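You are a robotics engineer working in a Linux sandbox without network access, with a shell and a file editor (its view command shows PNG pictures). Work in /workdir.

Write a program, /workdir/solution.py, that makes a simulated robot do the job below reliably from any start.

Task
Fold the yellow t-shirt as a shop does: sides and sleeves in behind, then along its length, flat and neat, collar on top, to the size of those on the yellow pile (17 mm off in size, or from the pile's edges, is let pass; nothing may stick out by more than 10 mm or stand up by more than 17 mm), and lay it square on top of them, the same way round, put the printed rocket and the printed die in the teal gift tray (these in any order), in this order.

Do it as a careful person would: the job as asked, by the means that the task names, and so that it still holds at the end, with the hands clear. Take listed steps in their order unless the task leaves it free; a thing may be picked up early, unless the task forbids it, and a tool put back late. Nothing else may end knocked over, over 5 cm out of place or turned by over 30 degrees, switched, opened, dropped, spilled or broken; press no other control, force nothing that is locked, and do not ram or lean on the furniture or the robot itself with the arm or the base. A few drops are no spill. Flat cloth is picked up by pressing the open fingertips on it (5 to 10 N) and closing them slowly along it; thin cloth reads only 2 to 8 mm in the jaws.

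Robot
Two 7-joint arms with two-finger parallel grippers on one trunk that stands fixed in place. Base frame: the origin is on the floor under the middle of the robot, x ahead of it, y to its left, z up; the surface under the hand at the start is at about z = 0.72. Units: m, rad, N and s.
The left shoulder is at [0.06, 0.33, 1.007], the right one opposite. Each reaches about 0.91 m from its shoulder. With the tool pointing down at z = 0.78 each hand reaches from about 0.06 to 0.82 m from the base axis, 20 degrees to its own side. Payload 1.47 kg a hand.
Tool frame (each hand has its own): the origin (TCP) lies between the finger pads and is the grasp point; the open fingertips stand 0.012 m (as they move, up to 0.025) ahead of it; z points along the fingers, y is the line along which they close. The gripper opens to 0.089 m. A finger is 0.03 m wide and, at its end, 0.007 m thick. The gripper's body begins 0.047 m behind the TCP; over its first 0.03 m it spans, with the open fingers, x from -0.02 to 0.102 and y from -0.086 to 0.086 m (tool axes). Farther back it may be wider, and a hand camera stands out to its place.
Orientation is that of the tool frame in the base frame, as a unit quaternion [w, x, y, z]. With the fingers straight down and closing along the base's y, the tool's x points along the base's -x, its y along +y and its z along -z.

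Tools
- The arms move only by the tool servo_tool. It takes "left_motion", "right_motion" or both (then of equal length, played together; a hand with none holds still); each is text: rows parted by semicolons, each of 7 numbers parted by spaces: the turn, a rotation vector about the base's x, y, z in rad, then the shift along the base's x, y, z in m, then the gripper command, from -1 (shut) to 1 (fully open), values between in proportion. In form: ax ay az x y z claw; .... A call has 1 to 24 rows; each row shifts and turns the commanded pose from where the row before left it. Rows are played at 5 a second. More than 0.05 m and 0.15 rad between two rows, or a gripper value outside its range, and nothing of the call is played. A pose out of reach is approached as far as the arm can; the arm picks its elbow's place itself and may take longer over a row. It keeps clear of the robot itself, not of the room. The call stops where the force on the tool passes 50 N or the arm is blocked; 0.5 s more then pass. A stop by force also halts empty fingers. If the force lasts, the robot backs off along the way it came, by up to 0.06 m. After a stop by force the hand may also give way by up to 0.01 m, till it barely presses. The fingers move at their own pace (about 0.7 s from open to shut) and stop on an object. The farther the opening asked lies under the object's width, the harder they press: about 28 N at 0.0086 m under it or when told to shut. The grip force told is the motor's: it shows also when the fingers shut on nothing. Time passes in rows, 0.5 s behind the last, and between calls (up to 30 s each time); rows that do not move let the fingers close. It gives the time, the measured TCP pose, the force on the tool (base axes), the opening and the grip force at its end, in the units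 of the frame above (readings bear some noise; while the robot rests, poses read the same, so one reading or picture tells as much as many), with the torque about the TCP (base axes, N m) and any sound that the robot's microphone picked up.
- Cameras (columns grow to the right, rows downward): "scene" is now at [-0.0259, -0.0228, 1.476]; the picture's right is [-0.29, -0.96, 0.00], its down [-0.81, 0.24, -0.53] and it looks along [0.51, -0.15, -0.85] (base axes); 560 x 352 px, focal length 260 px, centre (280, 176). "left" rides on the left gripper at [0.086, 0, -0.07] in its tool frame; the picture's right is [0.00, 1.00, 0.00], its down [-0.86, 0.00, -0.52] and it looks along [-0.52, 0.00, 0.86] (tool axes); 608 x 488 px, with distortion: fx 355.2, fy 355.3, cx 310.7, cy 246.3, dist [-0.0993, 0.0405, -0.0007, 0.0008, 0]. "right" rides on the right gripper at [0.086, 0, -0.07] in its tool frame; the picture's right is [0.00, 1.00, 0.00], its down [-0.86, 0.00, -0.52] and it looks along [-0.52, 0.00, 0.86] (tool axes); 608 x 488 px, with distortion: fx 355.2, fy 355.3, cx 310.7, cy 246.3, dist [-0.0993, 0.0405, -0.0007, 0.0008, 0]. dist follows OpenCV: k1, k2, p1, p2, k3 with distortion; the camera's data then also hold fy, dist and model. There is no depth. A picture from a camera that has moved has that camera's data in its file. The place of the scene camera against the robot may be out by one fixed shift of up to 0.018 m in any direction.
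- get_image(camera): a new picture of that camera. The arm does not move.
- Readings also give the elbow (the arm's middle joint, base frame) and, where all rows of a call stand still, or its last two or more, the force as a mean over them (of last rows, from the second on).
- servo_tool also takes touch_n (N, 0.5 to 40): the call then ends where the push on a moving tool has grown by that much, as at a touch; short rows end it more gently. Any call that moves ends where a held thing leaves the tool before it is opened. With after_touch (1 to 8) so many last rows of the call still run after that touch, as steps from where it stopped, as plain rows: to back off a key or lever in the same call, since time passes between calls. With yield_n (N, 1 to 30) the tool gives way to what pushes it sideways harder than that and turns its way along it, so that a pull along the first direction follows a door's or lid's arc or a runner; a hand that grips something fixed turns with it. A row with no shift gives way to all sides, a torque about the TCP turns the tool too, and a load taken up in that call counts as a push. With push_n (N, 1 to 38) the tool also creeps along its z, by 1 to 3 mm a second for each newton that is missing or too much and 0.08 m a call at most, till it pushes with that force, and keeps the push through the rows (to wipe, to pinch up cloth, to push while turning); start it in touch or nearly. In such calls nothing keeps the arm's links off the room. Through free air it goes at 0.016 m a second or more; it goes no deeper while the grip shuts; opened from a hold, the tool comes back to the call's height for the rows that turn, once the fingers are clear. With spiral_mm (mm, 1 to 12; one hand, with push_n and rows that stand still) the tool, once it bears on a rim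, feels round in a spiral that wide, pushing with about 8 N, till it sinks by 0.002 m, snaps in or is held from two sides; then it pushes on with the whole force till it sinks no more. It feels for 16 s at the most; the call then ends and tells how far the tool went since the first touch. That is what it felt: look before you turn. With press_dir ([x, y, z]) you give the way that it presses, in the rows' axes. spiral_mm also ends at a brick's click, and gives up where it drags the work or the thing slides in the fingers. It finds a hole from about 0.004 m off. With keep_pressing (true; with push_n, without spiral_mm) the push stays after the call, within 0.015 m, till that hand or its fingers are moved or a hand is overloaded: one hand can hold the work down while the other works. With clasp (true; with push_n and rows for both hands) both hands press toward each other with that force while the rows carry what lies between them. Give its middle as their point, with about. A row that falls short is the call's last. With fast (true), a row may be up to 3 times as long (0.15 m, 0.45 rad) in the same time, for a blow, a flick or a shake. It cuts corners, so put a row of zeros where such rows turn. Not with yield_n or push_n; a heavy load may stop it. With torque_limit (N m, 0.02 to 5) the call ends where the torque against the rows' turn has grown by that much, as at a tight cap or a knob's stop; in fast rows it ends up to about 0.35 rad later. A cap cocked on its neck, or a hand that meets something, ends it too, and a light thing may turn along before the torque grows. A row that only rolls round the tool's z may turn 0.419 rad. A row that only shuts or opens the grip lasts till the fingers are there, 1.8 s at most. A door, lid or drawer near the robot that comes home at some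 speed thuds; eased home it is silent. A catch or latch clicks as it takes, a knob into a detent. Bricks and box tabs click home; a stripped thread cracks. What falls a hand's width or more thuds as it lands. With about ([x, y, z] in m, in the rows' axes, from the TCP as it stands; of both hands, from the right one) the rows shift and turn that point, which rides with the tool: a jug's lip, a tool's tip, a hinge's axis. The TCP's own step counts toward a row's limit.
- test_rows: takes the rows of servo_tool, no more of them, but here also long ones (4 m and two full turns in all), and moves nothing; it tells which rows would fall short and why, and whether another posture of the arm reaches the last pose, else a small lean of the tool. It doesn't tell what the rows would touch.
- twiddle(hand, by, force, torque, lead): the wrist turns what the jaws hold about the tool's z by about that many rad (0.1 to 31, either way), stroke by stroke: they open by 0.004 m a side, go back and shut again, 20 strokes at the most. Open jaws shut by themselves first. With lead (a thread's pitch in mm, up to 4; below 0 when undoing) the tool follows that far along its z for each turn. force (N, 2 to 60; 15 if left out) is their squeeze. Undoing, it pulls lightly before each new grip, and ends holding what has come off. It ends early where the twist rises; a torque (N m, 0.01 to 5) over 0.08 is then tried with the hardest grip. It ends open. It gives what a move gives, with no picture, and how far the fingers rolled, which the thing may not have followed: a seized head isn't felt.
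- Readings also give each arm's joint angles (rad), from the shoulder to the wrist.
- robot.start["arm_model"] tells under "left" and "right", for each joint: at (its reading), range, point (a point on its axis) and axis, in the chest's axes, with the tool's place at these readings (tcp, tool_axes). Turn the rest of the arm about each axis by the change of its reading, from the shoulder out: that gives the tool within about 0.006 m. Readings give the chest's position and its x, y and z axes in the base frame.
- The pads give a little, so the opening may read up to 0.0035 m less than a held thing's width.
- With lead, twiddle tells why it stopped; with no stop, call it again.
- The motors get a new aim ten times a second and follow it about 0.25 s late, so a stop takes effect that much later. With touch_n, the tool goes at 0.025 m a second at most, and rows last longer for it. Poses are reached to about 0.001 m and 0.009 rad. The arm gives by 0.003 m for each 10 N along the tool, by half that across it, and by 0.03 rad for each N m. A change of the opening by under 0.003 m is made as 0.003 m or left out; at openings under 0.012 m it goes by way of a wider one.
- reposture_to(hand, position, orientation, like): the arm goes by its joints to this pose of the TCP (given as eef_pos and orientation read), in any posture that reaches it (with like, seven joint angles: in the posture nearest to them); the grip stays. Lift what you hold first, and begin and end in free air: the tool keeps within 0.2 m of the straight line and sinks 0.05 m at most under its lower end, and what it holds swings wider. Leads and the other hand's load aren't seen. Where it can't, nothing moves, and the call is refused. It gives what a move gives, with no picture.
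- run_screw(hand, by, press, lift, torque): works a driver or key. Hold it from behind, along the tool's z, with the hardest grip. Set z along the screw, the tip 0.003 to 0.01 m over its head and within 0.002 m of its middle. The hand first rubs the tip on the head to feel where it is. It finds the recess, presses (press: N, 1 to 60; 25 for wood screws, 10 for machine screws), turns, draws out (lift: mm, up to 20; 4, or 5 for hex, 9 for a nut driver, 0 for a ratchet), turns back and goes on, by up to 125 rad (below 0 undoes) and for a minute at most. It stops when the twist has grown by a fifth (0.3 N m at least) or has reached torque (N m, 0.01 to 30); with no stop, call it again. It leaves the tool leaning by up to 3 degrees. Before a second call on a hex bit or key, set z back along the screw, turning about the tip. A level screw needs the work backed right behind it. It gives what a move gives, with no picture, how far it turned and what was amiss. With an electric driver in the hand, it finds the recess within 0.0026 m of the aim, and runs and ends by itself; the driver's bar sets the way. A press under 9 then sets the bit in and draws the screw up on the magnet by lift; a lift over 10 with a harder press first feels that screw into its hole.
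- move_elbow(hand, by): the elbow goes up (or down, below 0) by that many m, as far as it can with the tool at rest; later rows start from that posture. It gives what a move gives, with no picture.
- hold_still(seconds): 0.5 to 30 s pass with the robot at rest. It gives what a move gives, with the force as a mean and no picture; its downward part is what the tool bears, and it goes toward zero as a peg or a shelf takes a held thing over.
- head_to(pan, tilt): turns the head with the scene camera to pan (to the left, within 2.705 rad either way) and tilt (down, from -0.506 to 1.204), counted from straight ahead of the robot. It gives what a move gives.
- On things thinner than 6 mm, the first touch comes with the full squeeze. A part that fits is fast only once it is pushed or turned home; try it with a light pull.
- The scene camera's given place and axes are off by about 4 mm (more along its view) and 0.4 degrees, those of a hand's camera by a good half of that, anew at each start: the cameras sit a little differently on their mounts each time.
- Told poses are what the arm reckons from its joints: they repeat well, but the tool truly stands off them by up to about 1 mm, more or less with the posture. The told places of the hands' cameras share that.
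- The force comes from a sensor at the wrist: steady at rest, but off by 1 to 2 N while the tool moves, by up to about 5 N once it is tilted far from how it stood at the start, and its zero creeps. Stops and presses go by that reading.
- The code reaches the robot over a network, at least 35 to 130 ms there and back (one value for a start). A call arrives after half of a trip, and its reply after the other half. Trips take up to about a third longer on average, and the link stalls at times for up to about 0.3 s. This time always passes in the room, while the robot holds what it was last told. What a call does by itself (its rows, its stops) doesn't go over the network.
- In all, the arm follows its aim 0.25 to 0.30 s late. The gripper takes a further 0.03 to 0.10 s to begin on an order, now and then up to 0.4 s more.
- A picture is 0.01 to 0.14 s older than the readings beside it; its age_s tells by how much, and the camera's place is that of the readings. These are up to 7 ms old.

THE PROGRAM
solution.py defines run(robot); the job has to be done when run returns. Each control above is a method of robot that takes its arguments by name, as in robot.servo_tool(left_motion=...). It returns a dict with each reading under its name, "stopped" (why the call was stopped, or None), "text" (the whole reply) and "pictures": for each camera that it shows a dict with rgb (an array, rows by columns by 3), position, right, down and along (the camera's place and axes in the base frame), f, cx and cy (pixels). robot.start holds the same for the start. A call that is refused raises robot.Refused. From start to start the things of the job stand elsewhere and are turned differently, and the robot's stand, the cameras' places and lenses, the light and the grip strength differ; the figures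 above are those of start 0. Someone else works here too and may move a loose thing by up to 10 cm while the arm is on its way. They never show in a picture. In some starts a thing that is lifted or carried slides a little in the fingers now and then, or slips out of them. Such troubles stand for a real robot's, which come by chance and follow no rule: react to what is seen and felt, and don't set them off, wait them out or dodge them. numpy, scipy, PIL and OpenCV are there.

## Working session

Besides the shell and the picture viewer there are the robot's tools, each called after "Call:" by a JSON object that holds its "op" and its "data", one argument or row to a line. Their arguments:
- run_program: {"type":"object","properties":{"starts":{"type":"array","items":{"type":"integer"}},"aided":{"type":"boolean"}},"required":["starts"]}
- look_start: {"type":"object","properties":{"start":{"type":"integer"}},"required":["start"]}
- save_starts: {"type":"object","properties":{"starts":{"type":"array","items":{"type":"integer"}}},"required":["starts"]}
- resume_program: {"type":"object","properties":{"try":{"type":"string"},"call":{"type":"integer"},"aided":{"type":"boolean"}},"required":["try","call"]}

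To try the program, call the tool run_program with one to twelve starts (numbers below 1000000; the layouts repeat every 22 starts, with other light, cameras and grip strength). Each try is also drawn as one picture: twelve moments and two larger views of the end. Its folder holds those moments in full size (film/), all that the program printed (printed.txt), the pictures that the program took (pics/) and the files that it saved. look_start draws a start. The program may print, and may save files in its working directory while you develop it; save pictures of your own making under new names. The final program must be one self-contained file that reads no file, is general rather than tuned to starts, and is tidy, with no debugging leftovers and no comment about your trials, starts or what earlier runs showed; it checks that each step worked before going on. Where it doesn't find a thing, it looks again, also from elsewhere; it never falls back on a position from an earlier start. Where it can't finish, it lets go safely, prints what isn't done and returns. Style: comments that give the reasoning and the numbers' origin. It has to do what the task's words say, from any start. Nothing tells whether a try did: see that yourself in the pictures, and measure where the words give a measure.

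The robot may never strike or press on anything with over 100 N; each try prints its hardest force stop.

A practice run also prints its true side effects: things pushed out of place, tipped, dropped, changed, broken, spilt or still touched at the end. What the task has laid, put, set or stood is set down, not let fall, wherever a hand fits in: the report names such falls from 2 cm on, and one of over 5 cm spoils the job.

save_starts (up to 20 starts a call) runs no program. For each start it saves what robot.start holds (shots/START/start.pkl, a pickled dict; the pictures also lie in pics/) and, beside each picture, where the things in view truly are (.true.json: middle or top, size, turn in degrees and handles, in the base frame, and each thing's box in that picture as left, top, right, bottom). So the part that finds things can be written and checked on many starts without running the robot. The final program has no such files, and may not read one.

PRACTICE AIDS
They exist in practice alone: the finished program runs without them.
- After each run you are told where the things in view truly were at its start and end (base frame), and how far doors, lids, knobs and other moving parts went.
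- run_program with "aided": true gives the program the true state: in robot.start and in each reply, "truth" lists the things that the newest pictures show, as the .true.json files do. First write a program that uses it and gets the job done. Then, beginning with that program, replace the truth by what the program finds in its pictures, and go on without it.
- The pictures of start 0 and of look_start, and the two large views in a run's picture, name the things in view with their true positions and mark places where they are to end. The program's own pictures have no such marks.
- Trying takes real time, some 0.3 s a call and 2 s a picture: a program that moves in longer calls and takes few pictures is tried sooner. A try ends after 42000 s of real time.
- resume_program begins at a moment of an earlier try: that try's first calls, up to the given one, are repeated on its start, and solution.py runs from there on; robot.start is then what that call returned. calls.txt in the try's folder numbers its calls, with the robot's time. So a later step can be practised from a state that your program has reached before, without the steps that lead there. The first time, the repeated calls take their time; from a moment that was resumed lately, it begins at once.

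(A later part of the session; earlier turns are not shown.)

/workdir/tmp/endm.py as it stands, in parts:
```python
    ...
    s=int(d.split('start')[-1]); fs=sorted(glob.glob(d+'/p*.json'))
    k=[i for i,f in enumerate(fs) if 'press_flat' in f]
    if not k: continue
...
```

Call:
{"op": "run_program", "data": {
  "starts": [145,137,150,175,173,154,190,188,141,134,160,193],
  "aided": true
}}

```text
start 145: the program ran to its end; ended at 370 s after 218 calls; force stops 0; side effects: none; picture: runs/019_start145/film.png
truly, at the start (base frame, m): yellow t-shirt middle [0.529, -0.202, 0.722], its own corners (two of the hem, then the upper outer ends) [[0.299, -0.033, 0.722], [0.296, -0.366, 0.722], [0.642, -0.455, 0.723], [0.646, 0.05, 0.723]], the middle of its top edge [0.732, -0.204, 0.722], 100% lying open; printed rocket middle [0.312, 0.079, 0.751], turned -13.0 degrees; teal gift tray top [0.597, 0.21, 0.724], turned -115.0 degrees; printed die middle [0.392, 0.127, 0.734], turned -139.0 degrees; teal gift tray middle [0.597, 0.21, 0.735], turned -115.0 degrees
truly, at the end (base frame, m): yellow t-shirt middle [0.492, -0.585, 0.772], its own corners (two of the hem, then the upper outer ends) [[0.589, -0.566, 0.769], [0.582, -0.615, 0.771], [0.53, -0.531, 0.77], [0.523, -0.64, 0.777]], the middle of its top edge [0.601, -0.599, 0.764], 26% lying open; printed rocket middle [0.633, 0.195, 0.755], turned 21.0 degrees; teal gift tray top [0.597, 0.21, 0.724], turned -115.0 degrees; printed die middle [0.564, 0.224, 0.738], turned -116.0 degrees; teal gift tray middle [0.597, 0.21, 0.735], turned -115.0 degrees; folded yellow t-shirt middle [0.507, -0.59, 0.751], turned -96.0 degrees; folded yellow t-shirt middle [0.513, -0.598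, 0.73], turned -98.0 degrees

start 137: the program ran to its end; ended at 359 s after 216 calls; force stops 0; side effects: none; picture: runs/019_start137/film.png
truly, at the start (base frame, m): yellow t-shirt middle [0.537, -0.181, 0.722], its own corners (two of the hem, then the upper outer ends) [[0.291, -0.037, 0.722], [0.322, -0.369, 0.722], [0.675, -0.422, 0.723], [0.627, 0.081, 0.723]], the middle of its top edge [0.739, -0.162, 0.722], 100% lying open; printed rocket middle [0.473, 0.209, 0.751], turned -41.0 degrees; teal gift tray top [0.662, 0.137, 0.724], turned -101.0 degrees; printed die middle [0.307, 0.114, 0.734], turned 125.0 degrees; teal gift tray middle [0.662, 0.137, 0.735], turned -101.0 degrees; folded yellow t-shirt middle [0.429, -0.581, 0.751], turned -99.0 degrees; folded yellow t-shirt middle [0.439, -0.585, 0.73], turned -102.0 degrees
truly, at the end (base frame, m): yellow t-shirt middle [0.412, -0.572, 0.773], its own corners (two of the hem, then the upper outer ends) [[0.514, -0.559, 0.767], [0.501, -0.61, 0.773], [0.461, -0.523, 0.772], [0.434, -0.633, 0.775]], the middle of its top edge [0.521, -0.587, 0.763], 26% lying open; printed rocket middle [0.703, 0.127, 0.755], turned -20.0 degrees; teal gift tray top [0.662, 0.137, 0.724], turned -101.0 degrees; printed die middle [0.628, 0.145, 0.738], turned 169.0 degrees; teal gift tray middle [0.662, 0.137, 0.735], turned -101.0 degrees; folded yellow t-shirt middle [0.432, -0.582, 0.751], turned -102.0 degrees; folded yellow t-shirt middle [0.437, -0.59, 0.73], turned -102.0 degrees
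  ( Missed the rocket does not stand where it was seen ['fill_tray', 'put_in_tray'] )

start 150: the program ran to its end; ended at 391 s after 218 calls; force stops 0; side effects: none; picture: runs/019_start150/film.png
truly, at the start (base frame, m): yellow t-shirt middle [0.496, -0.15, 0.722], its own corners (two of the hem, then the upper outer ends) [[0.265, 0.017, 0.722], [0.265, -0.316, 0.722], [0.611, -0.402, 0.723], [0.611, 0.102, 0.723]], the middle of its top edge [0.699, -0.15, 0.722], 100% lying open; printed rocket middle [0.262, 0.197, 0.751], turned 175.0 degrees; teal gift tray top [0.453, 0.156, 0.724], turned -103.0 degrees; printed die middle [0.341, 0.052, 0.734], turned -80.0 degrees; teal gift tray middle [0.453, 0.156, 0.735], turned -103.0 degrees
truly, at the end (base frame, m): yellow t-shirt middle [0.459, -0.537, 0.772], its own corners (two of the hem, then the upper outer ends) [[0.55, -0.494, 0.769], [0.548, -0.55, 0.772], [0.493, -0.478, 0.771], [0.497, -0.594, 0.775]], the middle of its top edge [0.57, -0.522, 0.763], 27% lying open; printed rocket middle [0.483, 0.145, 0.755], turned -167.0 degrees; teal gift tray top [0.453, 0.156, 0.724], turned -103.0 degrees; printed die middle [0.418, 0.162, 0.738], turned -13.0 degrees; teal gift tray middle [0.453, 0.156, 0.735], turned -103.0 degrees; folded yellow t-shirt middle [0.484, -0.538, 0.751], turned -85.0 degrees; folded yellow t-shirt middle [0.491, -0.537, 0.73], turned -86.0 degrees

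start 175: the program ran to its end; ended at 347 s after 195 calls; force stops 0; side effects: none; picture: runs/019_start175/film.png
truly, at the start (base frame, m): yellow t-shirt middle [0.524, -0.201, 0.722], its own corners (two of the hem, then the upper outer ends) [[0.288, -0.04, 0.722], [0.297, -0.373, 0.722], [0.646, -0.45, 0.723], [0.632, 0.055, 0.723]], the middle of its top edge [0.727, -0.195, 0.722], 100% lying open; printed rocket middle [0.327, 0.175, 0.751], turned 106.0 degrees; teal gift tray top [0.596, 0.189, 0.724], turned -62.0 degrees; printed die middle [0.319, 0.023, 0.734], turned 162.0 degrees; teal gift tray middle [0.596, 0.189, 0.735], turned -62.0 degrees; folded yellow t-shirt middle [0.488, -0.609, 0.751], turned -84.0 degrees; folded yellow t-shirt middle [0.5, -0.601, 0.73], turned -86.0 degrees
truly, at the end (base frame, m): yellow t-shirt middle [0.469, -0.613, 0.773], its own corners (two of the hem, then the upper outer ends) [[0.542, -0.562, 0.773], [0.56, -0.636, 0.766], [0.5, -0.548, 0.773], [0.518, -0.661, 0.777]], the middle of its top edge [0.583, -0.591, 0.768], 27% lying open; printed rocket middle [0.624, 0.209, 0.755], turned 163.0 degrees; teal gift tray top [0.596, 0.189, 0.724], turned -62.0 degrees; printed die middle [0.563, 0.173, 0.738], turned -152.0 degrees; teal gift tray middle [0.596, 0.189, 0.735], turned -62.0 degrees; folded yellow t-shirt middle [0.494, -0.614, 0.751], turned -83.0 degrees; folded yellow t-shirt middle [0.506, -0.611, 0.73], turned -85.0 degrees

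start 173: the program ran to its end; ended at 401 s after 224 calls; force stops 0; side effects: none; picture: runs/019_start173/film.png
truly, at the start (base frame, m): yellow t-shirt middle [0.55, -0.247, 0.722], its own corners (two of the hem, then the upper outer ends) [[0.319, -0.08, 0.722], [0.318, -0.413, 0.722], [0.665, -0.499, 0.723], [0.665, 0.005, 0.723]], the middle of its top edge [0.753, -0.247, 0.722], 100% lying open; printed rocket middle [0.404, 0.224, 0.751], turned -169.0 degrees; teal gift tray top [0.703, 0.107, 0.724], turned -124.0 degrees; printed die middle [0.571, 0.123, 0.734], turned 48.0 degrees; teal gift tray middle [0.703, 0.107, 0.735], turned -124.0 degrees
truly, at the end (base frame, m): yellow t-shirt middle [0.628, -0.673, 0.773], its own corners (two of the hem, then the upper outer ends) [[0.715, -0.633, 0.767], [0.715, -0.708, 0.772], [0.659, -0.621, 0.77], [0.665, -0.723, 0.779]], the middle of its top edge [0.742, -0.668, 0.763], 27% lying open; printed rocket middle [0.701, 0.097, 0.755], turned 180.0 degrees; teal gift tray top [0.703, 0.107, 0.724], turned -124.0 degrees; printed die middle [0.675, 0.129, 0.738], turned 56.0 degrees; teal gift tray middle [0.703, 0.107, 0.735], turned -124.0 degrees; folded yellow t-shirt middle [0.645, -0.671, 0.751], turned -84.0 degrees

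start 154: the program ran to its end; ended at 268 s after 140 calls; force stops 0; side effects: none; picture: runs/019_start154/film.png
truly, at the start (base frame, m): yellow t-shirt middle [0.594, -0.193, 0.722], its own corners (two of the hem, then the upper outer ends) [[0.35, -0.046, 0.722], [0.377, -0.377, 0.722], [0.728, -0.436, 0.723], [0.689, 0.067, 0.723]], the middle of its top edge [0.796, -0.177, 0.722], 100% lying open; printed rocket middle [0.399, 0.188, 0.751], turned -85.0 degrees; teal gift tray top [0.536, 0.112, 0.724], turned -99.0 degrees; printed die middle [0.361, 0.057, 0.734], turned -140.0 degrees; teal gift tray middle [0.536, 0.112, 0.735], turned -99.0 degrees
truly, at the end (base frame, m): yellow t-shirt middle [0.512, -0.148, 0.734], its own corners (two of the hem, then the upper outer ends) [[0.464, -0.246, 0.723], [0.489, -0.278, 0.722], [0.532, -0.241, 0.745], [0.554, -0.034, 0.756]], the middle of its top edge [0.408, -0.122, 0.722], 33% lying open; printed rocket middle [0.399, 0.188, 0.751], turned -85.0 degrees; teal gift tray top [0.536, 0.112, 0.724], turned -99.0 degrees; printed die middle [0.361, 0.057, 0.734], turned -140.0 degrees; folded yellow t-shirt middle [0.491, -0.605, 0.751], turned -86.0 degrees; folded yellow t-shirt middle [0.5, -0.605, 0.73], turned -87.0 degrees; teal gift tray middle [0.536, 0.112, 0.735], turned -99.0 degrees
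  ( Missed the pile does not stand where it was seen ['lay_on_pile', 'give_back'] )
  ( Trouble the shirt is not folded to the size of those on the pile ['lay_on_pile', 'see_folded'] )
Not done: laying it on the pile, putting the rocket and the die in the tray (the shirt is not folded to the size of those on the pile).

start 190: the program ran to its end; ended at 383 s after 222 calls; force stops 0; side effects: none; picture: runs/019_start190/film.png
truly, at the start (base frame, m): yellow t-shirt middle [0.464, -0.149, 0.722], its own corners (two of the hem, then the upper outer ends) [[0.233, 0.018, 0.722], [0.232, -0.315, 0.722], [0.578, -0.401, 0.723], [0.58, 0.103, 0.723]], the middle of its top edge [0.667, -0.149, 0.722], 100% lying open; printed rocket middle [0.407, 0.195, 0.751], turned -94.0 degrees; teal gift tray top [0.554, 0.191, 0.724], turned -96.0 degrees; printed die middle [0.303, 0.084, 0.734], turned 93.0 degrees; teal gift tray middle [0.554, 0.191, 0.735], turned -96.0 degrees
truly, at the end (base frame, m): yellow t-shirt middle [0.559, -0.585, 0.772], its own corners (two of the hem, then the upper outer ends) [[0.658, -0.567, 0.768], [0.648, -0.617, 0.773], [0.599, -0.528, 0.77], [0.58, -0.648, 0.776]], the middle of its top edge [0.671, -0.594, 0.77], 26% lying open; printed rocket middle [0.591, 0.182, 0.755], turned -70.0 degrees; teal gift tray top [0.554, 0.191, 0.724], turned -96.0 degrees; printed die middle [0.519, 0.195, 0.738], turned 173.0 degrees; teal gift tray middle [0.554, 0.191, 0.735], turned -96.0 degrees; folded yellow t-shirt middle [0.584, -0.592, 0.751], turned -93.0 degrees; folded yellow t-shirt middle [0.588, -0.596, 0.73], turned -93.0 degrees

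start 188: the program ran to its end; ended at 360 s after 208 calls; force stops 0; side effects: none; picture: runs/019_start188/film.png
truly, at the start (base frame, m): yellow t-shirt middle [0.56, -0.203, 0.722], its own corners (two of the hem, then the upper outer ends) [[0.328, -0.038, 0.722], [0.33, -0.37, 0.722], [0.676, -0.454, 0.723], [0.673, 0.05, 0.723]], the middle of its top edge [0.763, -0.202, 0.722], 100% lying open; printed rocket middle [0.335, 0.222, 0.751], turned -73.0 degrees; teal gift tray top [0.562, 0.192, 0.724], turned -11.0 degrees; printed die middle [0.322, 0.041, 0.734], turned -133.0 degrees; teal gift tray middle [0.562, 0.192, 0.735], turned -11.0 degrees
truly, at the end (base frame, m): yellow t-shirt middle [0.459, -0.624, 0.772], its own corners (two of the hem, then the upper outer ends) [[0.556, -0.617, 0.777], [0.547, -0.669, 0.772], [0.505, -0.579, 0.771], [0.484, -0.678, 0.774]], the middle of its top edge [0.568, -0.644, 0.764], 27% lying open; printed rocket middle [0.565, 0.225, 0.755], turned -145.0 degrees; teal gift tray top [0.562, 0.192, 0.724], turned -11.0 degrees; printed die middle [0.553, 0.156, 0.738], turned 169.0 degrees; teal gift tray middle [0.562, 0.192, 0.735], turned -11.0 degrees; folded yellow t-shirt middle [0.471, -0.629, 0.751], turned -101.0 degrees; folded yellow t-shirt middle [0.476, -0.637, 0.73], turned -103.0 degrees

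start 141: the program ran to its end; ended at 370 s after 188 calls; force stops 0; side effects: none; picture: runs/019_start141/film.png
truly, at the start (base frame, m): yellow t-shirt middle [0.574, 0.241, 0.722], its own corners (two of the hem, then the upper outer ends) [[0.795, 0.062, 0.722], [0.815, 0.394, 0.722], [0.474, 0.5, 0.723], [0.445, -0.004, 0.723]], the middle of its top edge [0.371, 0.253, 0.722], 100% lying open; printed rocket middle [0.618, 0.003, 0.751], turned -72.0 degrees; teal gift tray top [0.504, -0.152, 0.724], turned 108.0 degrees; printed die middle [0.676, -0.121, 0.734], turned -53.0 degrees; teal gift tray middle [0.504, -0.152, 0.735], turned 108.0 degrees
truly, at the end (base frame, m): yellow t-shirt middle [0.665, 0.682, 0.772], its own corners (two of the hem, then the upper outer ends) [[0.571, 0.67, 0.768], [0.591, 0.725, 0.771], [0.61, 0.663, 0.768], [0.68, 0.723, 0.776]], the middle of its top edge [0.559, 0.722, 0.747], 28% lying open; printed rocket middle [0.618, 0.003, 0.751], turned -72.0 degrees; teal gift tray top [0.504, -0.152, 0.724], turned 108.0 degrees; printed die middle [0.676, -0.121, 0.734], turned -53.0 degrees; folded yellow t-shirt middle [0.685, 0.694, 0.751], turned 80.0 degrees; folded yellow t-shirt middle [0.679, 0.693, 0.73], turned 75.0 degrees; teal gift tray middle [0.504, -0.152, 0.735], turned 108.0 degrees
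  ( Trouble the shirt does not lie square on the pile ['onto_pile'] )
Not done: laying it on the pile, putting the rocket and the die in the tray (the shirt does not lie square on the pile).

start 134: the program ran to its end; ended at 361 s after 207 calls; force stops 0; side effects: none; picture: runs/019_start134/film.png
truly, at the start (base frame, m): yellow t-shirt middle [0.59, 0.104, 0.722], its own corners (two of the hem, then the upper outer ends) [[0.821, -0.063, 0.722], [0.822, 0.27, 0.722], [0.476, 0.356, 0.723], [0.475, -0.148, 0.723]], the middle of its top edge [0.387, 0.104, 0.722], 100% lying open; printed rocket middle [0.675, -0.381, 0.751], turned -133.0 degrees; teal gift tray top [0.494, -0.249, 0.724], turned 72.0 degrees; printed die middle [0.7, -0.171, 0.734], turned 22.0 degrees; teal gift tray middle [0.494, -0.249, 0.735], turned 72.0 degrees
truly, at the end (base frame, m): yellow t-shirt middle [0.722, 0.477, 0.773], its own corners (two of the hem, then the upper outer ends) [[0.656, 0.415, 0.765], [0.626, 0.461, 0.772], [0.702, 0.435, 0.77], [0.668, 0.511, 0.776]], the middle of its top edge [0.623, 0.435, 0.763], 27% lying open; printed rocket middle [0.456, -0.243, 0.755], turned -151.0 degrees; teal gift tray top [0.494, -0.249, 0.724], turned 72.0 degrees; printed die middle [0.528, -0.263, 0.738], turned -18.0 degrees; teal gift tray middle [0.494, -0.249, 0.735], turned 72.0 degrees; folded yellow t-shirt middle [0.709, 0.475, 0.751], turned 117.0 degrees; folded yellow t-shirt middle [0.707, 0.477, 0.73], turned 116.0 degrees

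start 160: the program ran to its end; ended at 366 s after 210 calls; force stops 0; side effects: none; picture: runs/019_start160/film.png
truly, at the start (base frame, m): yellow t-shirt middle [0.623, 0.179, 0.722], its own corners (two of the hem, then the upper outer ends) [[0.866, 0.031, 0.722], [0.841, 0.363, 0.722], [0.49, 0.422, 0.723], [0.528, -0.081, 0.723]], the middle of its top edge [0.421, 0.164, 0.722], 100% lying open; printed rocket middle [0.764, -0.256, 0.751], turned 96.0 degrees; teal gift tray top [0.617, -0.214, 0.724], turned 92.0 degrees; printed die middle [0.634, -0.071, 0.734], turned 148.0 degrees
truly, at the end (base frame, m): yellow t-shirt middle [0.561, 0.629, 0.773], its own corners (two of the hem, then the upper outer ends) [[0.476, 0.596, 0.78], [0.468, 0.656, 0.769], [0.554, 0.731, 0.757], [0.527, 0.674, 0.782]], the middle of its top edge [0.449, 0.618, 0.763], 28% lying open; printed rocket middle [0.58, -0.211, 0.755], turned 99.0 degrees; teal gift tray top [0.617, -0.214, 0.724], turned 92.0 degrees; printed die middle [0.654, -0.212, 0.738], turned 92.0 degrees; teal gift tray middle [0.617, -0.214, 0.735], turned 92.0 degrees; folded yellow t-shirt middle [0.544, 0.632, 0.751], turned 90.0 degrees; folded yellow t-shirt middle [0.537, 0.633, 0.73], turned 88.0 degrees

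start 193: the program ran to its end; ended at 390 s after 210 calls; force stops 0; side effects: none; picture: runs/019_start193/film.png
truly, at the start (base frame, m): yellow t-shirt middle [0.628, 0.297, 0.722], its own corners (two of the hem, then the upper outer ends) [[0.869, 0.145, 0.722], [0.849, 0.478, 0.722], [0.498, 0.542, 0.723], [0.529, 0.039, 0.723]], the middle of its top edge [0.425, 0.285, 0.722], 100% lying open; printed rocket middle [0.67, -0.055, 0.751], turned -35.0 degrees; teal gift tray top [0.445, -0.041, 0.724], turned 78.0 degrees; printed die middle [0.714, 0.015, 0.734], turned 31.0 degrees; teal gift tray middle [0.445, -0.041, 0.735], turned 78.0 degrees
truly, at the end (base frame, m): yellow t-shirt middle [0.582, 0.687, 0.773], its own corners (two of the hem, then the upper outer ends) [[0.499, 0.633, 0.766], [0.496, 0.71, 0.77], [0.557, 0.67, 0.766], [0.577, 0.706, 0.772]], the middle of its top edge [0.466, 0.675, 0.763], 29% lying open; printed rocket middle [0.412, -0.039, 0.755], turned -76.0 degrees; teal gift tray top [0.445, -0.041, 0.724], turned 78.0 degrees; printed die middle [0.481, -0.049, 0.738], turned -12.0 degrees; teal gift tray middle [0.445, -0.041, 0.735], turned 78.0 degrees; folded yellow t-shirt middle [0.562, 0.685, 0.751], turned 94.0 degrees; folded yellow t-shirt middle [0.553, 0.684, 0.73], turned 92.0 degrees
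```

```bash
cd /workdir; cat src/a_rig.py src/b_vision.py src/c_steps.py > tmp/final.py; sed -i "s/k=\[i for i,f in enumerate(fs) if 'press_flat' in f\]/k=[i for i,f in enumerate(fs) if 'press_flat' in f]/" tmp/endm.py; python3 tmp/endm.py 019; python3 tmp/hem.py 019; python3 tmp/pin.py 019 lay_on_pile; python3 tmp/fin.py tmp/a.png 019 145,137,150,175,173,190,188,154,141,134,160,193
```

```text
173 F along -114.. 94 (208) across  -76.. 86 (162) turn -2.5 neck  97  -7 top 36 35 35 35 35 35 35
190 F along -122.. 70 (192) across  -85.. 89 (174) turn -1.4 neck  87   3 top 37 37 37 36 36 36 36
137 F along -117.. 72 (189) across  -86.. 91 (177) turn -7.7 neck  88  14 top 45 44 43 43 43 43
145 F along -113.. 89 (202) across  -81.. 91 (172) turn -2.3 neck  94   1 top 33 31 31 30 30 30 30
188 F along -111.. 90 (201) across  -84.. 94 (177) turn -1.3 neck  98   4 top 34 33 33 33 33
150 F along -118.. 82 (200) across  -78.. 91 (170) turn  0.9 neck  87   8 top 36 32 31 31 30 30 30
175 F along -123.. 86 (209) across  -73.. 91 (164) turn -5.0 neck  91  12 top 39 35 35 35
141 N along  -76..122 (197) across  -99.. 70 (170) turn -3.3 neck 129   6 top 39 32 32 32 32 32 32 32
134 N along -108.. 79 (186) across  -96.. 84 (180) turn  4.1 neck  95   3 top 40 40 40 40 39
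160 N along -116.. 93 (209) across  -94.. 77 (172) turn  1.9 neck  95 -14 top 35 33 32 32 32
193 N along -118.. 92 (210) across  -89.. 91 (180) turn  3.1 neck  96  -3 top 34 29 29 30 31 31
173 F tbl fold 221 hem -35 -50 z45 | tbl fold 225 hem -41 -49 z45 | pile fold 209 hem -20 -32 z35
190 F tbl fold 225 hem -30 -36 z38 | tbl fold 225 hem -34 -43 z42 | pile fold 209 hem -13 -21 z37
137 F tbl fold 218 hem -27 -35 z44 | tbl fold 221 hem -29 -40 z45 | pile fold 206 hem  -9 -18 z44
145 F tbl fold 219 hem -32 -38 z38 | tbl fold 220 hem -36 -39 z38 | pile fold 206 hem -13 -16 z31
154 F tbl fold 230 hem -53 -54 z36 | tbl fold 210 hem -128 -169 z66 | pile fold 210 hem -128 -169 z24 | pile fold 210 hem -128 -169 z24
188 F tbl fold 219 hem -31 -34 z35 | tbl fold 222 hem -35 -36 z34 | pile fold 208 hem -16 -16 z33
150 F tbl fold 225 hem -40 -44 z45 | tbl fold 227 hem -42 -47 z46 | pile fold 204 hem -17 -23 z32
175 F tbl fold 225 hem -44 -47 z42 | tbl fold 228 hem -51 -55 z41 | pile fold 210 hem -33 -33 z35
141 N tbl fold 209 hem -25 -33 z43 | tbl fold 209 hem -23 -35 z41 | pile fold 208 hem -23 -32 z32
134 N tbl fold 214 hem -24 -24 z39 | tbl fold 215 hem -20 -23 z37 | pile fold 202 hem -18 -15 z40
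160 N tbl fold 213 hem -33 -27 z39 | tbl fold 213 hem -31 -28 z39 | pile fold 210 hem -26 -19 z33
193 N tbl fold 217 hem -38 -39 z39 | tbl fold 216 hem -35 -38 z38 | pile fold 214 hem -28 -33 z29
134 i xy 0.53  0.05 gap 74 z -3.0> 7.0 tilt 0.10>0.11 side  0.01 Fz  8.8> 6.8 Fa -2.7>-1.8 T/F mm  -17  => 8.7
134 o xy 0.53 -0.10 gap 67 z -0.0> 8.0 tilt 0.10>0.10 side -0.00 Fz  8.7> 6.5 Fa -1.7>-2.0 T/F mm   -6  => 8.5
137 i xy 0.51 -0.03 gap 84 z -5.0> 8.0 tilt 0.10>0.11 side  0.00 Fz  5.7> 9.9 Fa -1.2>-0.9 T/F mm  -17  => 8.0
137 o xy 0.50 -0.18 gap 84 z -5.0> 8.0 tilt 0.10>0.11 side -0.00 Fz  7.1> 8.0 Fa -1.1>-1.7 T/F mm  -19  => 6.8
141 i xy 0.60 -0.14 gap 68 z  1.0>11.0 tilt 0.11>0.11 side  0.01 Fz  5.4> 7.1 Fa -0.6>-2.5 T/F mm   23  => 6.7
141 o xy 0.59 -0.28 gap 74 z -2.0> 9.0 tilt 0.10>0.10 side  0.00 Fz  5.8> 7.4 Fa -2.5>-2.3 T/F mm   10  => 7.3
145 i xy 0.49 -0.04 gap 81 z -4.0> 9.0 tilt 0.10>0.12 side  0.01 Fz  7.2> 7.5 Fa -1.9> 0.6 T/F mm  -33  => 8.1
145 o xy 0.47 -0.19 gap 89 z -7.0> 8.0 tilt 0.09>0.11 side -0.00 Fz  8.5>11.0 Fa -3.2>-2.5 T/F mm  -38  => 7.3
150 i xy 0.47 -0.04 gap 85 z -5.0> 9.0 tilt 0.10>0.11 side  0.01 Fz  7.1> 8.6 Fa -1.3>-1.1 T/F mm  -12  => 7.6
150 o xy 0.49 -0.19 gap 83 z -5.0> 8.0 tilt 0.10>0.10 side  0.00 Fz  6.1> 8.2 Fa -1.2>-2.1 T/F mm   -9  => 6.5
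154 i xy 0.42 -0.06 gap 83 z -4.0> 8.0 tilt 0.10>0.11 side  0.01 Fz  6.1>11.6 Fa -0.9>-1.5 T/F mm  -24  => 6.5
154 o xy 0.44 -0.20 gap 84 z -6.0> 7.0 tilt 0.10>0.11 side  0.00 Fz 10.1> 7.7 Fa -3.0>-2.3 T/F mm  -37  => 5.7
160 i xy 0.48 -0.04 gap 75 z -2.0> 8.0 tilt 0.11>0.11 side -0.00 Fz  6.0> 7.6 Fa -1.4>-1.3 T/F mm    3  => 7.2
160 o xy 0.48 -0.18 gap 76 z -2.0>10.0 tilt 0.10>0.11 side  0.00 Fz  5.2> 9.4 Fa -0.9>-1.2 T/F mm   30  => 6.5
173 i xy 0.50  0.01 gap 83 z -5.0> 9.0 tilt 0.09>0.11 side  0.01 Fz  8.9> 9.7 Fa -3.2>-1.2 T/F mm  -23  => 7.9
173 o xy 0.47 -0.14 gap 89 z -6.0> 8.0 tilt 0.10>0.11 side  0.00 Fz  5.1> 8.1 Fa -0.8>-0.6 T/F mm  -21  => 7.2
175 i xy 0.54 -0.04 gap 83 z -5.0> 9.0 tilt 0.10>0.11 side -0.00 Fz  5.0>12.1 Fa  0.9>-0.3 T/F mm   42  => 6.7
175 o xy 0.54 -0.19 gap 89 z -8.0> 6.0 tilt 0.10>0.11 side -0.00 Fz  7.6>12.3 Fa -1.8>-3.2 T/F mm  -31  => 6.1
188 i xy 0.53 -0.01 gap 80 z -4.0> 7.0 tilt 0.10>0.11 side  0.00 Fz  7.7> 8.9 Fa -2.5>-1.8 T/F mm  -26  => 7.5
188 o xy 0.51 -0.17 gap 87 z -5.0> 9.0 tilt 0.10>0.11 side -0.00 Fz  6.7> 8.4 Fa -1.1>-0.8 T/F mm  -23  => 7.5
190 i xy 0.52  0.00 gap 85 z -6.0> 8.0 tilt 0.10>0.12 side  0.00 Fz  8.7> 9.3 Fa -2.9>-1.0 T/F mm  -37  => 8.0
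190 o xy 0.50 -0.14 gap 84 z -5.0> 9.0 tilt 0.10>0.11 side -0.00 Fz  7.5> 8.6 Fa -2.0>-2.1 T/F mm  -20  => 6.5
193 i xy 0.49 -0.15 gap 65 z -0.0> 8.0 tilt 0.10>0.10 side  0.01 Fz  4.7> 7.0 Fa -0.9>-1.3 T/F mm   37  => 6.4
193 o xy 0.54 -0.29 gap 82 z -4.0> 8.0 tilt 0.10>0.11 side  0.00 Fz  8.5> 8.7 Fa -2.6>-0.7 T/F mm  -32  => 6.8
```

View /workdir/tmp/a.png

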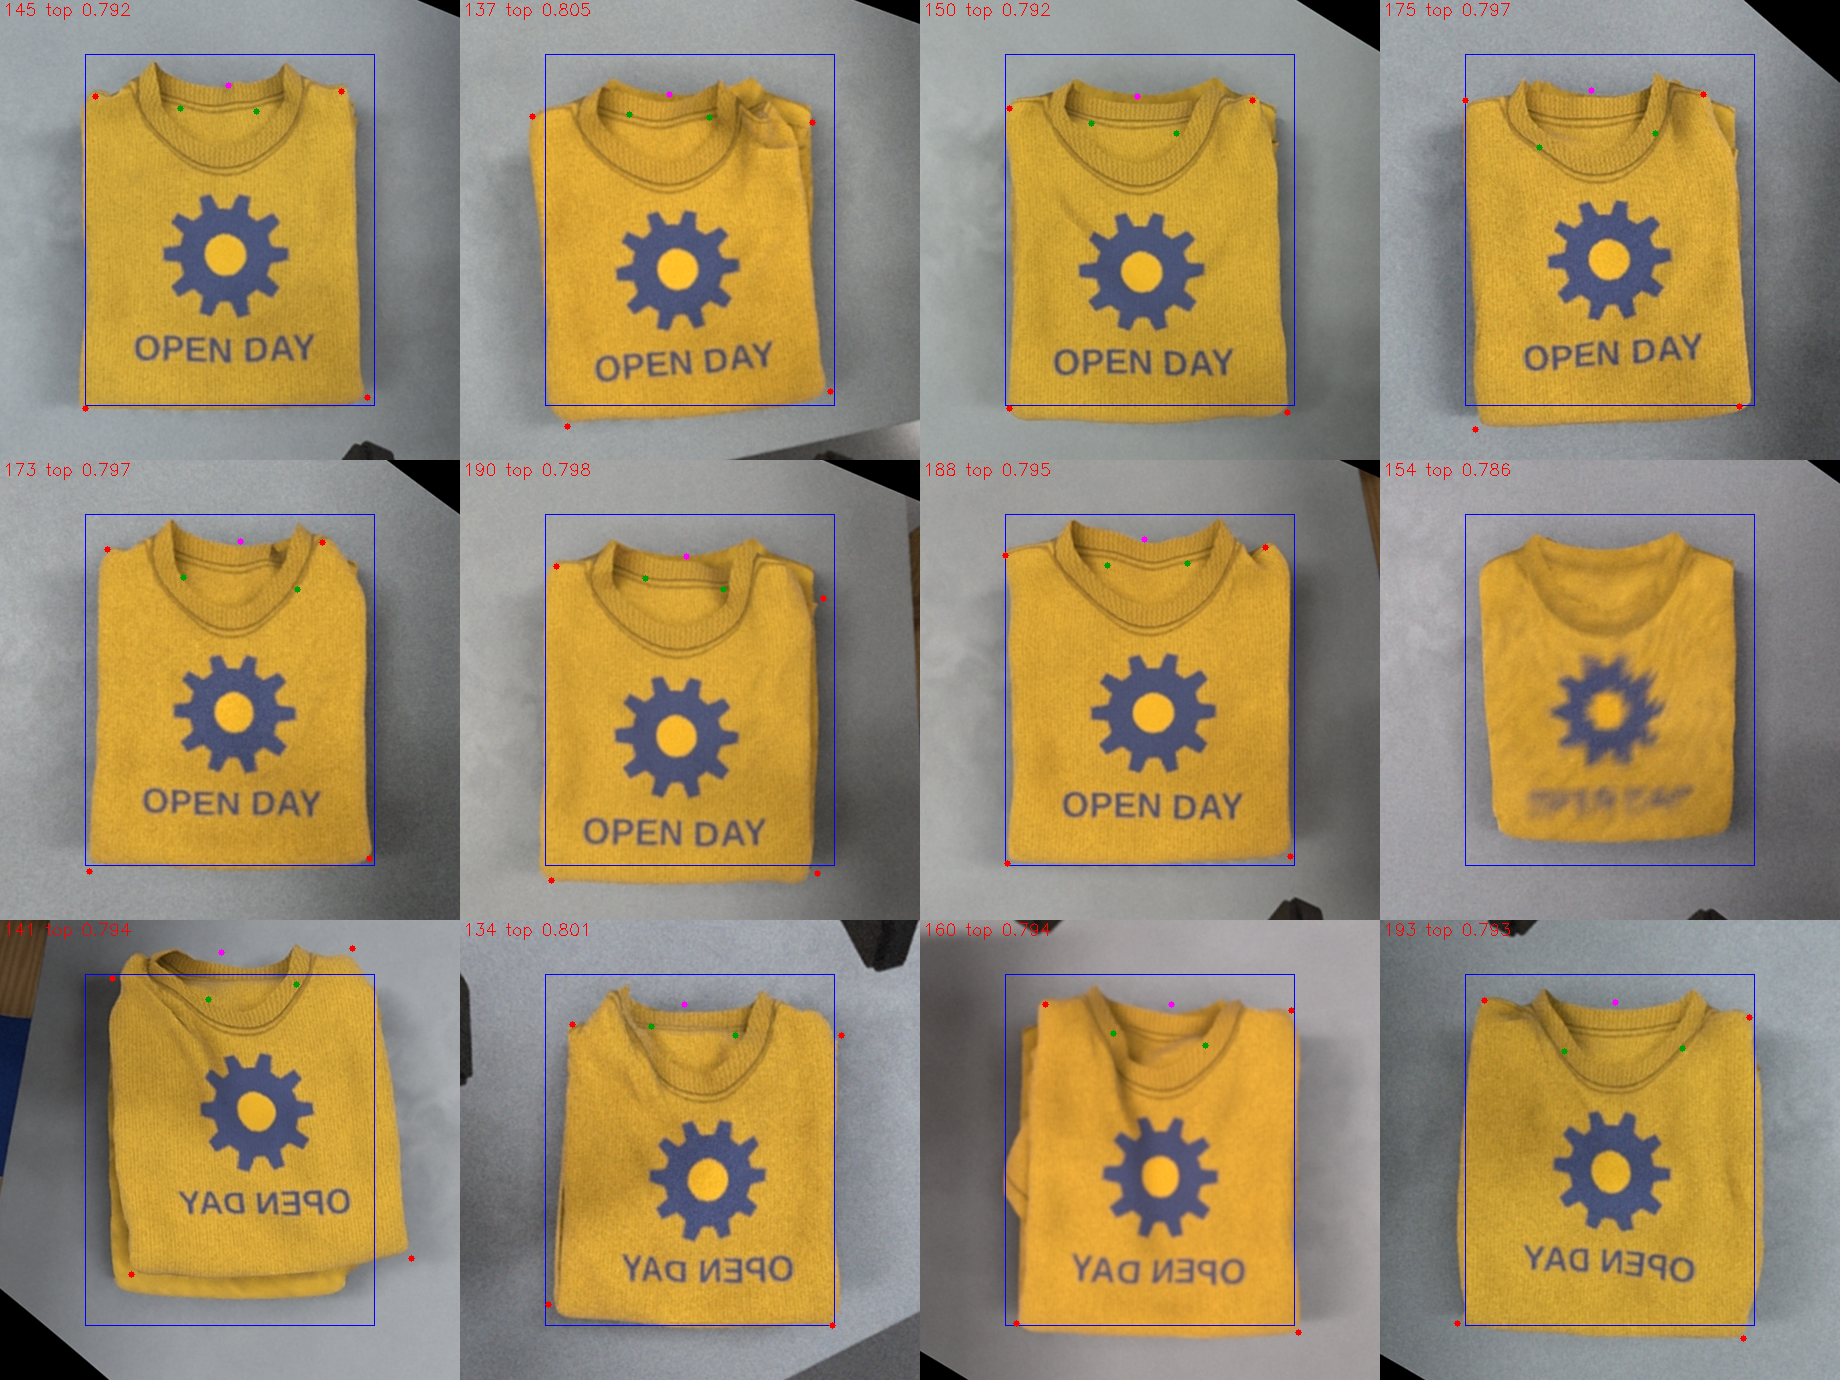

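```bash
cd /workdir; grep -E "^(PIC|LOG (see_pile|next_push|print_of|yellow_area)|TROUBLE)" runs/019_start154/log.txt | sed -n 10,45p | cut -c1-250; echo; grep -E "^(PIC|LOG (see_pile|next_push|print_of|yellow_area)|TROUBLE)" runs/019_start141/log.txt | sed -n 12,45p | cut -c1-250
```

```text
PIC p10_fold_in_length ('yellow t', [0.407, -0.071, 0.741], None, 0.834)
PIC p11_onto_pile-see_folded ('yellow t', [0.409, -0.091, 0.731], None, 0.756)
PIC p12_onto_pile-see_pile ('yellow t', [0.409, -0.091, 0.731], None, 0.756) ('folded y', [0.497, -0.616, 0.751], -88.0, None) ('folded y', [0.507, -0.612, 0.73], -91.0, None)
LOG print_of [ 0.481 -0.613]
LOG see_pile Pile([ 0.498 -0.615] 2.8 0.217 0.178 [ 0.481 -0.613])
PIC p13_onto_pile-see_folded ('yellow t', [0.533, -0.12, 0.731], None, 0.756)
PIC p14_onto_pile-see_pile ('yellow t', [0.533, -0.12, 0.731], None, 0.756) ('folded y', [0.497, -0.616, 0.751], -88.0, None) ('folded y', [0.507, -0.612, 0.73], -91.0, None)
LOG print_of [ 0.481 -0.613]
LOG see_pile Pile([ 0.498 -0.615] 2.2 0.217 0.179 [ 0.481 -0.613])
LOG next_push Push(side 2 0.043 0.04)
PIC p15_onto_pile-slide_pile-see_pile ('yellow t', [0.533, -0.12, 0.731], None, 0.756) ('folded y', [0.451, -0.624, 0.751], -84.0, None) ('folded y', [0.463, -0.615, 0.73], -86.0, None)
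LOG print_of [ 0.436 -0.622]
LOG see_pile Pile([ 0.453 -0.623] 7.6 0.217 0.178 [ 0.436 -0.622])
LOG next_push Push(side 1 0.237 0.18)
PIC p16_onto_pile-slide_pile-see_pile ('yellow t', [0.533, -0.12, 0.731], None, 0.756) ('folded y', [0.395, -0.4, 0.751], -70.0, None) ('folded y', [0.405, -0.397, 0.73], -71.0, None)
LOG print_of [ 0.38  -0.402]
LOG see_pile Pile([ 0.396 -0.399] 21.8 0.217 0.177 [ 0.38  -0.402])
LOG next_push None
PIC p17_onto_pile-lay_on_pile-see_folded ('yellow t', [0.533, -0.12, 0.731], None, 0.756) ('folded y', [0.395, -0.4, 0.751], -70.0, None) ('folded y', [0.405, -0.397, 0.73], -71.0, None)
PIC p18_onto_pile-lay_on_pile ('yellow t', [0.552, -0.116, 0.754], None, 0.831) ('folded y', [0.395, -0.4, 0.751], -70.0, None) ('folded y', [0.405, -0.397, 0.73], -71.0, None)
LOG yellow_area 0.0000
PIC p19_onto_pile-lay_on_pile ('yellow t', [0.333, -0.399, 0.849], None, 1.002) ('folded y', [0.395, -0.4, 0.751], -70.0, None) ('folded y', [0.405, -0.397, 0.73], -71.0, None)
LOG print_of None
TROUBLE Missed ('the pile does not stand where it was seen',) onto_pile.lay_on_pile.give_back
PIC p20_onto_pile-see_pile ('yellow t', [0.512, -0.148, 0.734], None, 0.786) ('folded y', [0.395, -0.4, 0.751], -70.0, None) ('folded y', [0.405, -0.397, 0.73], -71.0, None)
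LOG print_of [ 0.38  -0.402]
LOG see_pile Pile([ 0.397 -0.399] 21.7 0.218 0.178 [ 0.38  -0.402])
LOG next_push None
PIC p21_onto_pile-lay_on_pile-see_folded ('yellow t', [0.512, -0.148, 0.734], None, 0.786) ('folded y', [0.395, -0.4, 0.751], -70.0, None) ('folded y', [0.405, -0.397, 0.73], -71.0, None)
TROUBLE Trouble ('the shirt is not folded to the size of those on the pile',) onto_pile.lay_on_pile.see_folded
PIC p22_onto_pile-see_pile ('yellow t', [0.512, -0.148, 0.734], None, 0.786) ('folded y', [0.395, -0.4, 0.751], -70.0, None) ('folded y', [0.405, -0.397, 0.73], -71.0, None)
LOG print_of [ 0.38  -0.402]
LOG see_pile Pile([ 0.397 -0.399] 21.3 0.218 0.178 [ 0.38  -0.402])
LOG next_push Push(side 3 0.227 -0.27)
PIC p23_onto_pile-slide_pile-see_pile ('yellow t', [0.512, -0.148, 0.734], None, 0.786) ('folded y', [0.446, -0.612, 0.751], -85.0, None) ('folded y', [0.458, -0.611, 0.73], -87.0, None)
LOG print_of [ 0.43 -0.61]

PIC p12_onto_pile-see_pile ('yellow t', [0.358, 0.211, 0.734], None, 0.763) ('folded y', [0.667, 0.68, 0.751], 77.0, None) ('folded y', [0.657, 0.681, 0.73], 75.0, None)
LOG print_of [ 0.68  -0.673]
LOG see_pile Pile([ 0.664 -0.679] -168.2 0.215 0.177 [ 0.68  -0.673])
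PIC p13_onto_pile-see_folded ('yellow t', [0.683, 0.211, 0.733], None, 0.761)
PIC p14_onto_pile-see_pile ('yellow t', [0.683, 0.211, 0.733], None, 0.761) ('folded y', [0.667, 0.68, 0.751], 77.0, None) ('folded y', [0.657, 0.681, 0.73], 75.0, None)
LOG print_of [ 0.681 -0.673]
LOG see_pile Pile([ 0.665 -0.678] -167.0 0.214 0.178 [ 0.681 -0.673])
LOG next_push Push(side 3 0.206 0.09)
PIC p15_onto_pile-slide_pile-see_pile ('yellow t', [0.683, 0.211, 0.733], None, 0.761) ('folded y', [0.617, 0.475, 0.751], 76.0, None) ('folded y', [0.61, 0.487, 0.73], 74.0, None)
LOG print_of [ 0.631 -0.468]
LOG see_pile Pile([ 0.615 -0.474] -165.4 0.215 0.180 [ 0.631 -0.468])
LOG next_push Push(side 0 0.163 0.10)
PIC p16_onto_pile-slide_pile-see_pile ('yellow t', [0.683, 0.211, 0.733], None, 0.761) ('folded y', [0.465, 0.521, 0.751], 72.0, None) ('folded y', [0.463, 0.529, 0.73], 70.0, None)
LOG print_of [ 0.478 -0.512]
LOG see_pile Pile([ 0.463 -0.519] -162.2 0.214 0.178 [ 0.478 -0.512])
LOG next_push Push(side 3 0.125 0.12)
PIC p17_onto_pile-slide_pile-see_pile ('yellow t', [0.683, 0.211, 0.733], None, 0.761) ('folded y', [0.427, 0.403, 0.751], 69.0, None) ('folded y', [0.424, 0.407, 0.73], 67.0, None)
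LOG print_of [ 0.439 -0.395]
LOG see_pile Pile([ 0.425 -0.403] -159.6 0.214 0.177 [ 0.439 -0.395])
LOG next_push None
PIC p18_onto_pile-lay_on_pile-see_folded ('yellow t', [0.683, 0.211, 0.733], None, 0.761) ('folded y', [0.427, 0.403, 0.751], 69.0, None) ('folded y', [0.424, 0.407, 0.73], 67.0, None)
PIC p19_onto_pile-lay_on_pile ('yellow t', [0.699, 0.211, 0.76], None, 0.858) ('folded y', [0.427, 0.403, 0.751], 69.0, None) ('folded y', [0.424, 0.407, 0.73], 67.0, None)
LOG yellow_area 0.0000
PIC p20_onto_pile-lay_on_pile ('yellow t', [0.554, 0.352, 0.884], None, 1.007) ('folded y', [0.427, 0.403, 0.751], 69.0, None) ('folded y', [0.424, 0.407, 0.73], 67.0, None)
LOG print_of [ 0.445 -0.392]
PIC p21_onto_pile-press_flat ('yellow t', [0.405, 0.395, 0.774], None, 0.801) ('folded y', [0.427, 0.403, 0.751], 69.0, None) ('folded y', [0.424, 0.407, 0.73], 67.0, None)
PIC p22_onto_pile-see_pile ('yellow t', [0.405, 0.395, 0.772], None, 0.794) ('folded y', [0.427, 0.403, 0.751], 69.0, None) ('folded y', [0.424, 0.407, 0.73], 67.0, None)
LOG print_of [ 0.399 -0.397]
LOG see_pile Pile([ 0.403 -0.393] -157.6 0.236 0.200 [ 0.399 -0.397])
LOG next_push Push(side 1 0.308 -0.11)
PIC p23_onto_pile-slide_pile-see_pile ('yellow t', [0.5, 0.658, 0.772], None, 0.794) ('folded y', [0.521, 0.668, 0.751], 75.0, None) ('folded y', [0.515, 0.666, 0.73], 71.0, None)
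LOG print_of [ 0.494 -0.658]
LOG see_pile Pile([ 0.498 -0.657] -163.9 0.234 0.198 [ 0.494 -0.658])
LOG next_push Push(side 2 0.158 -0.05)
```

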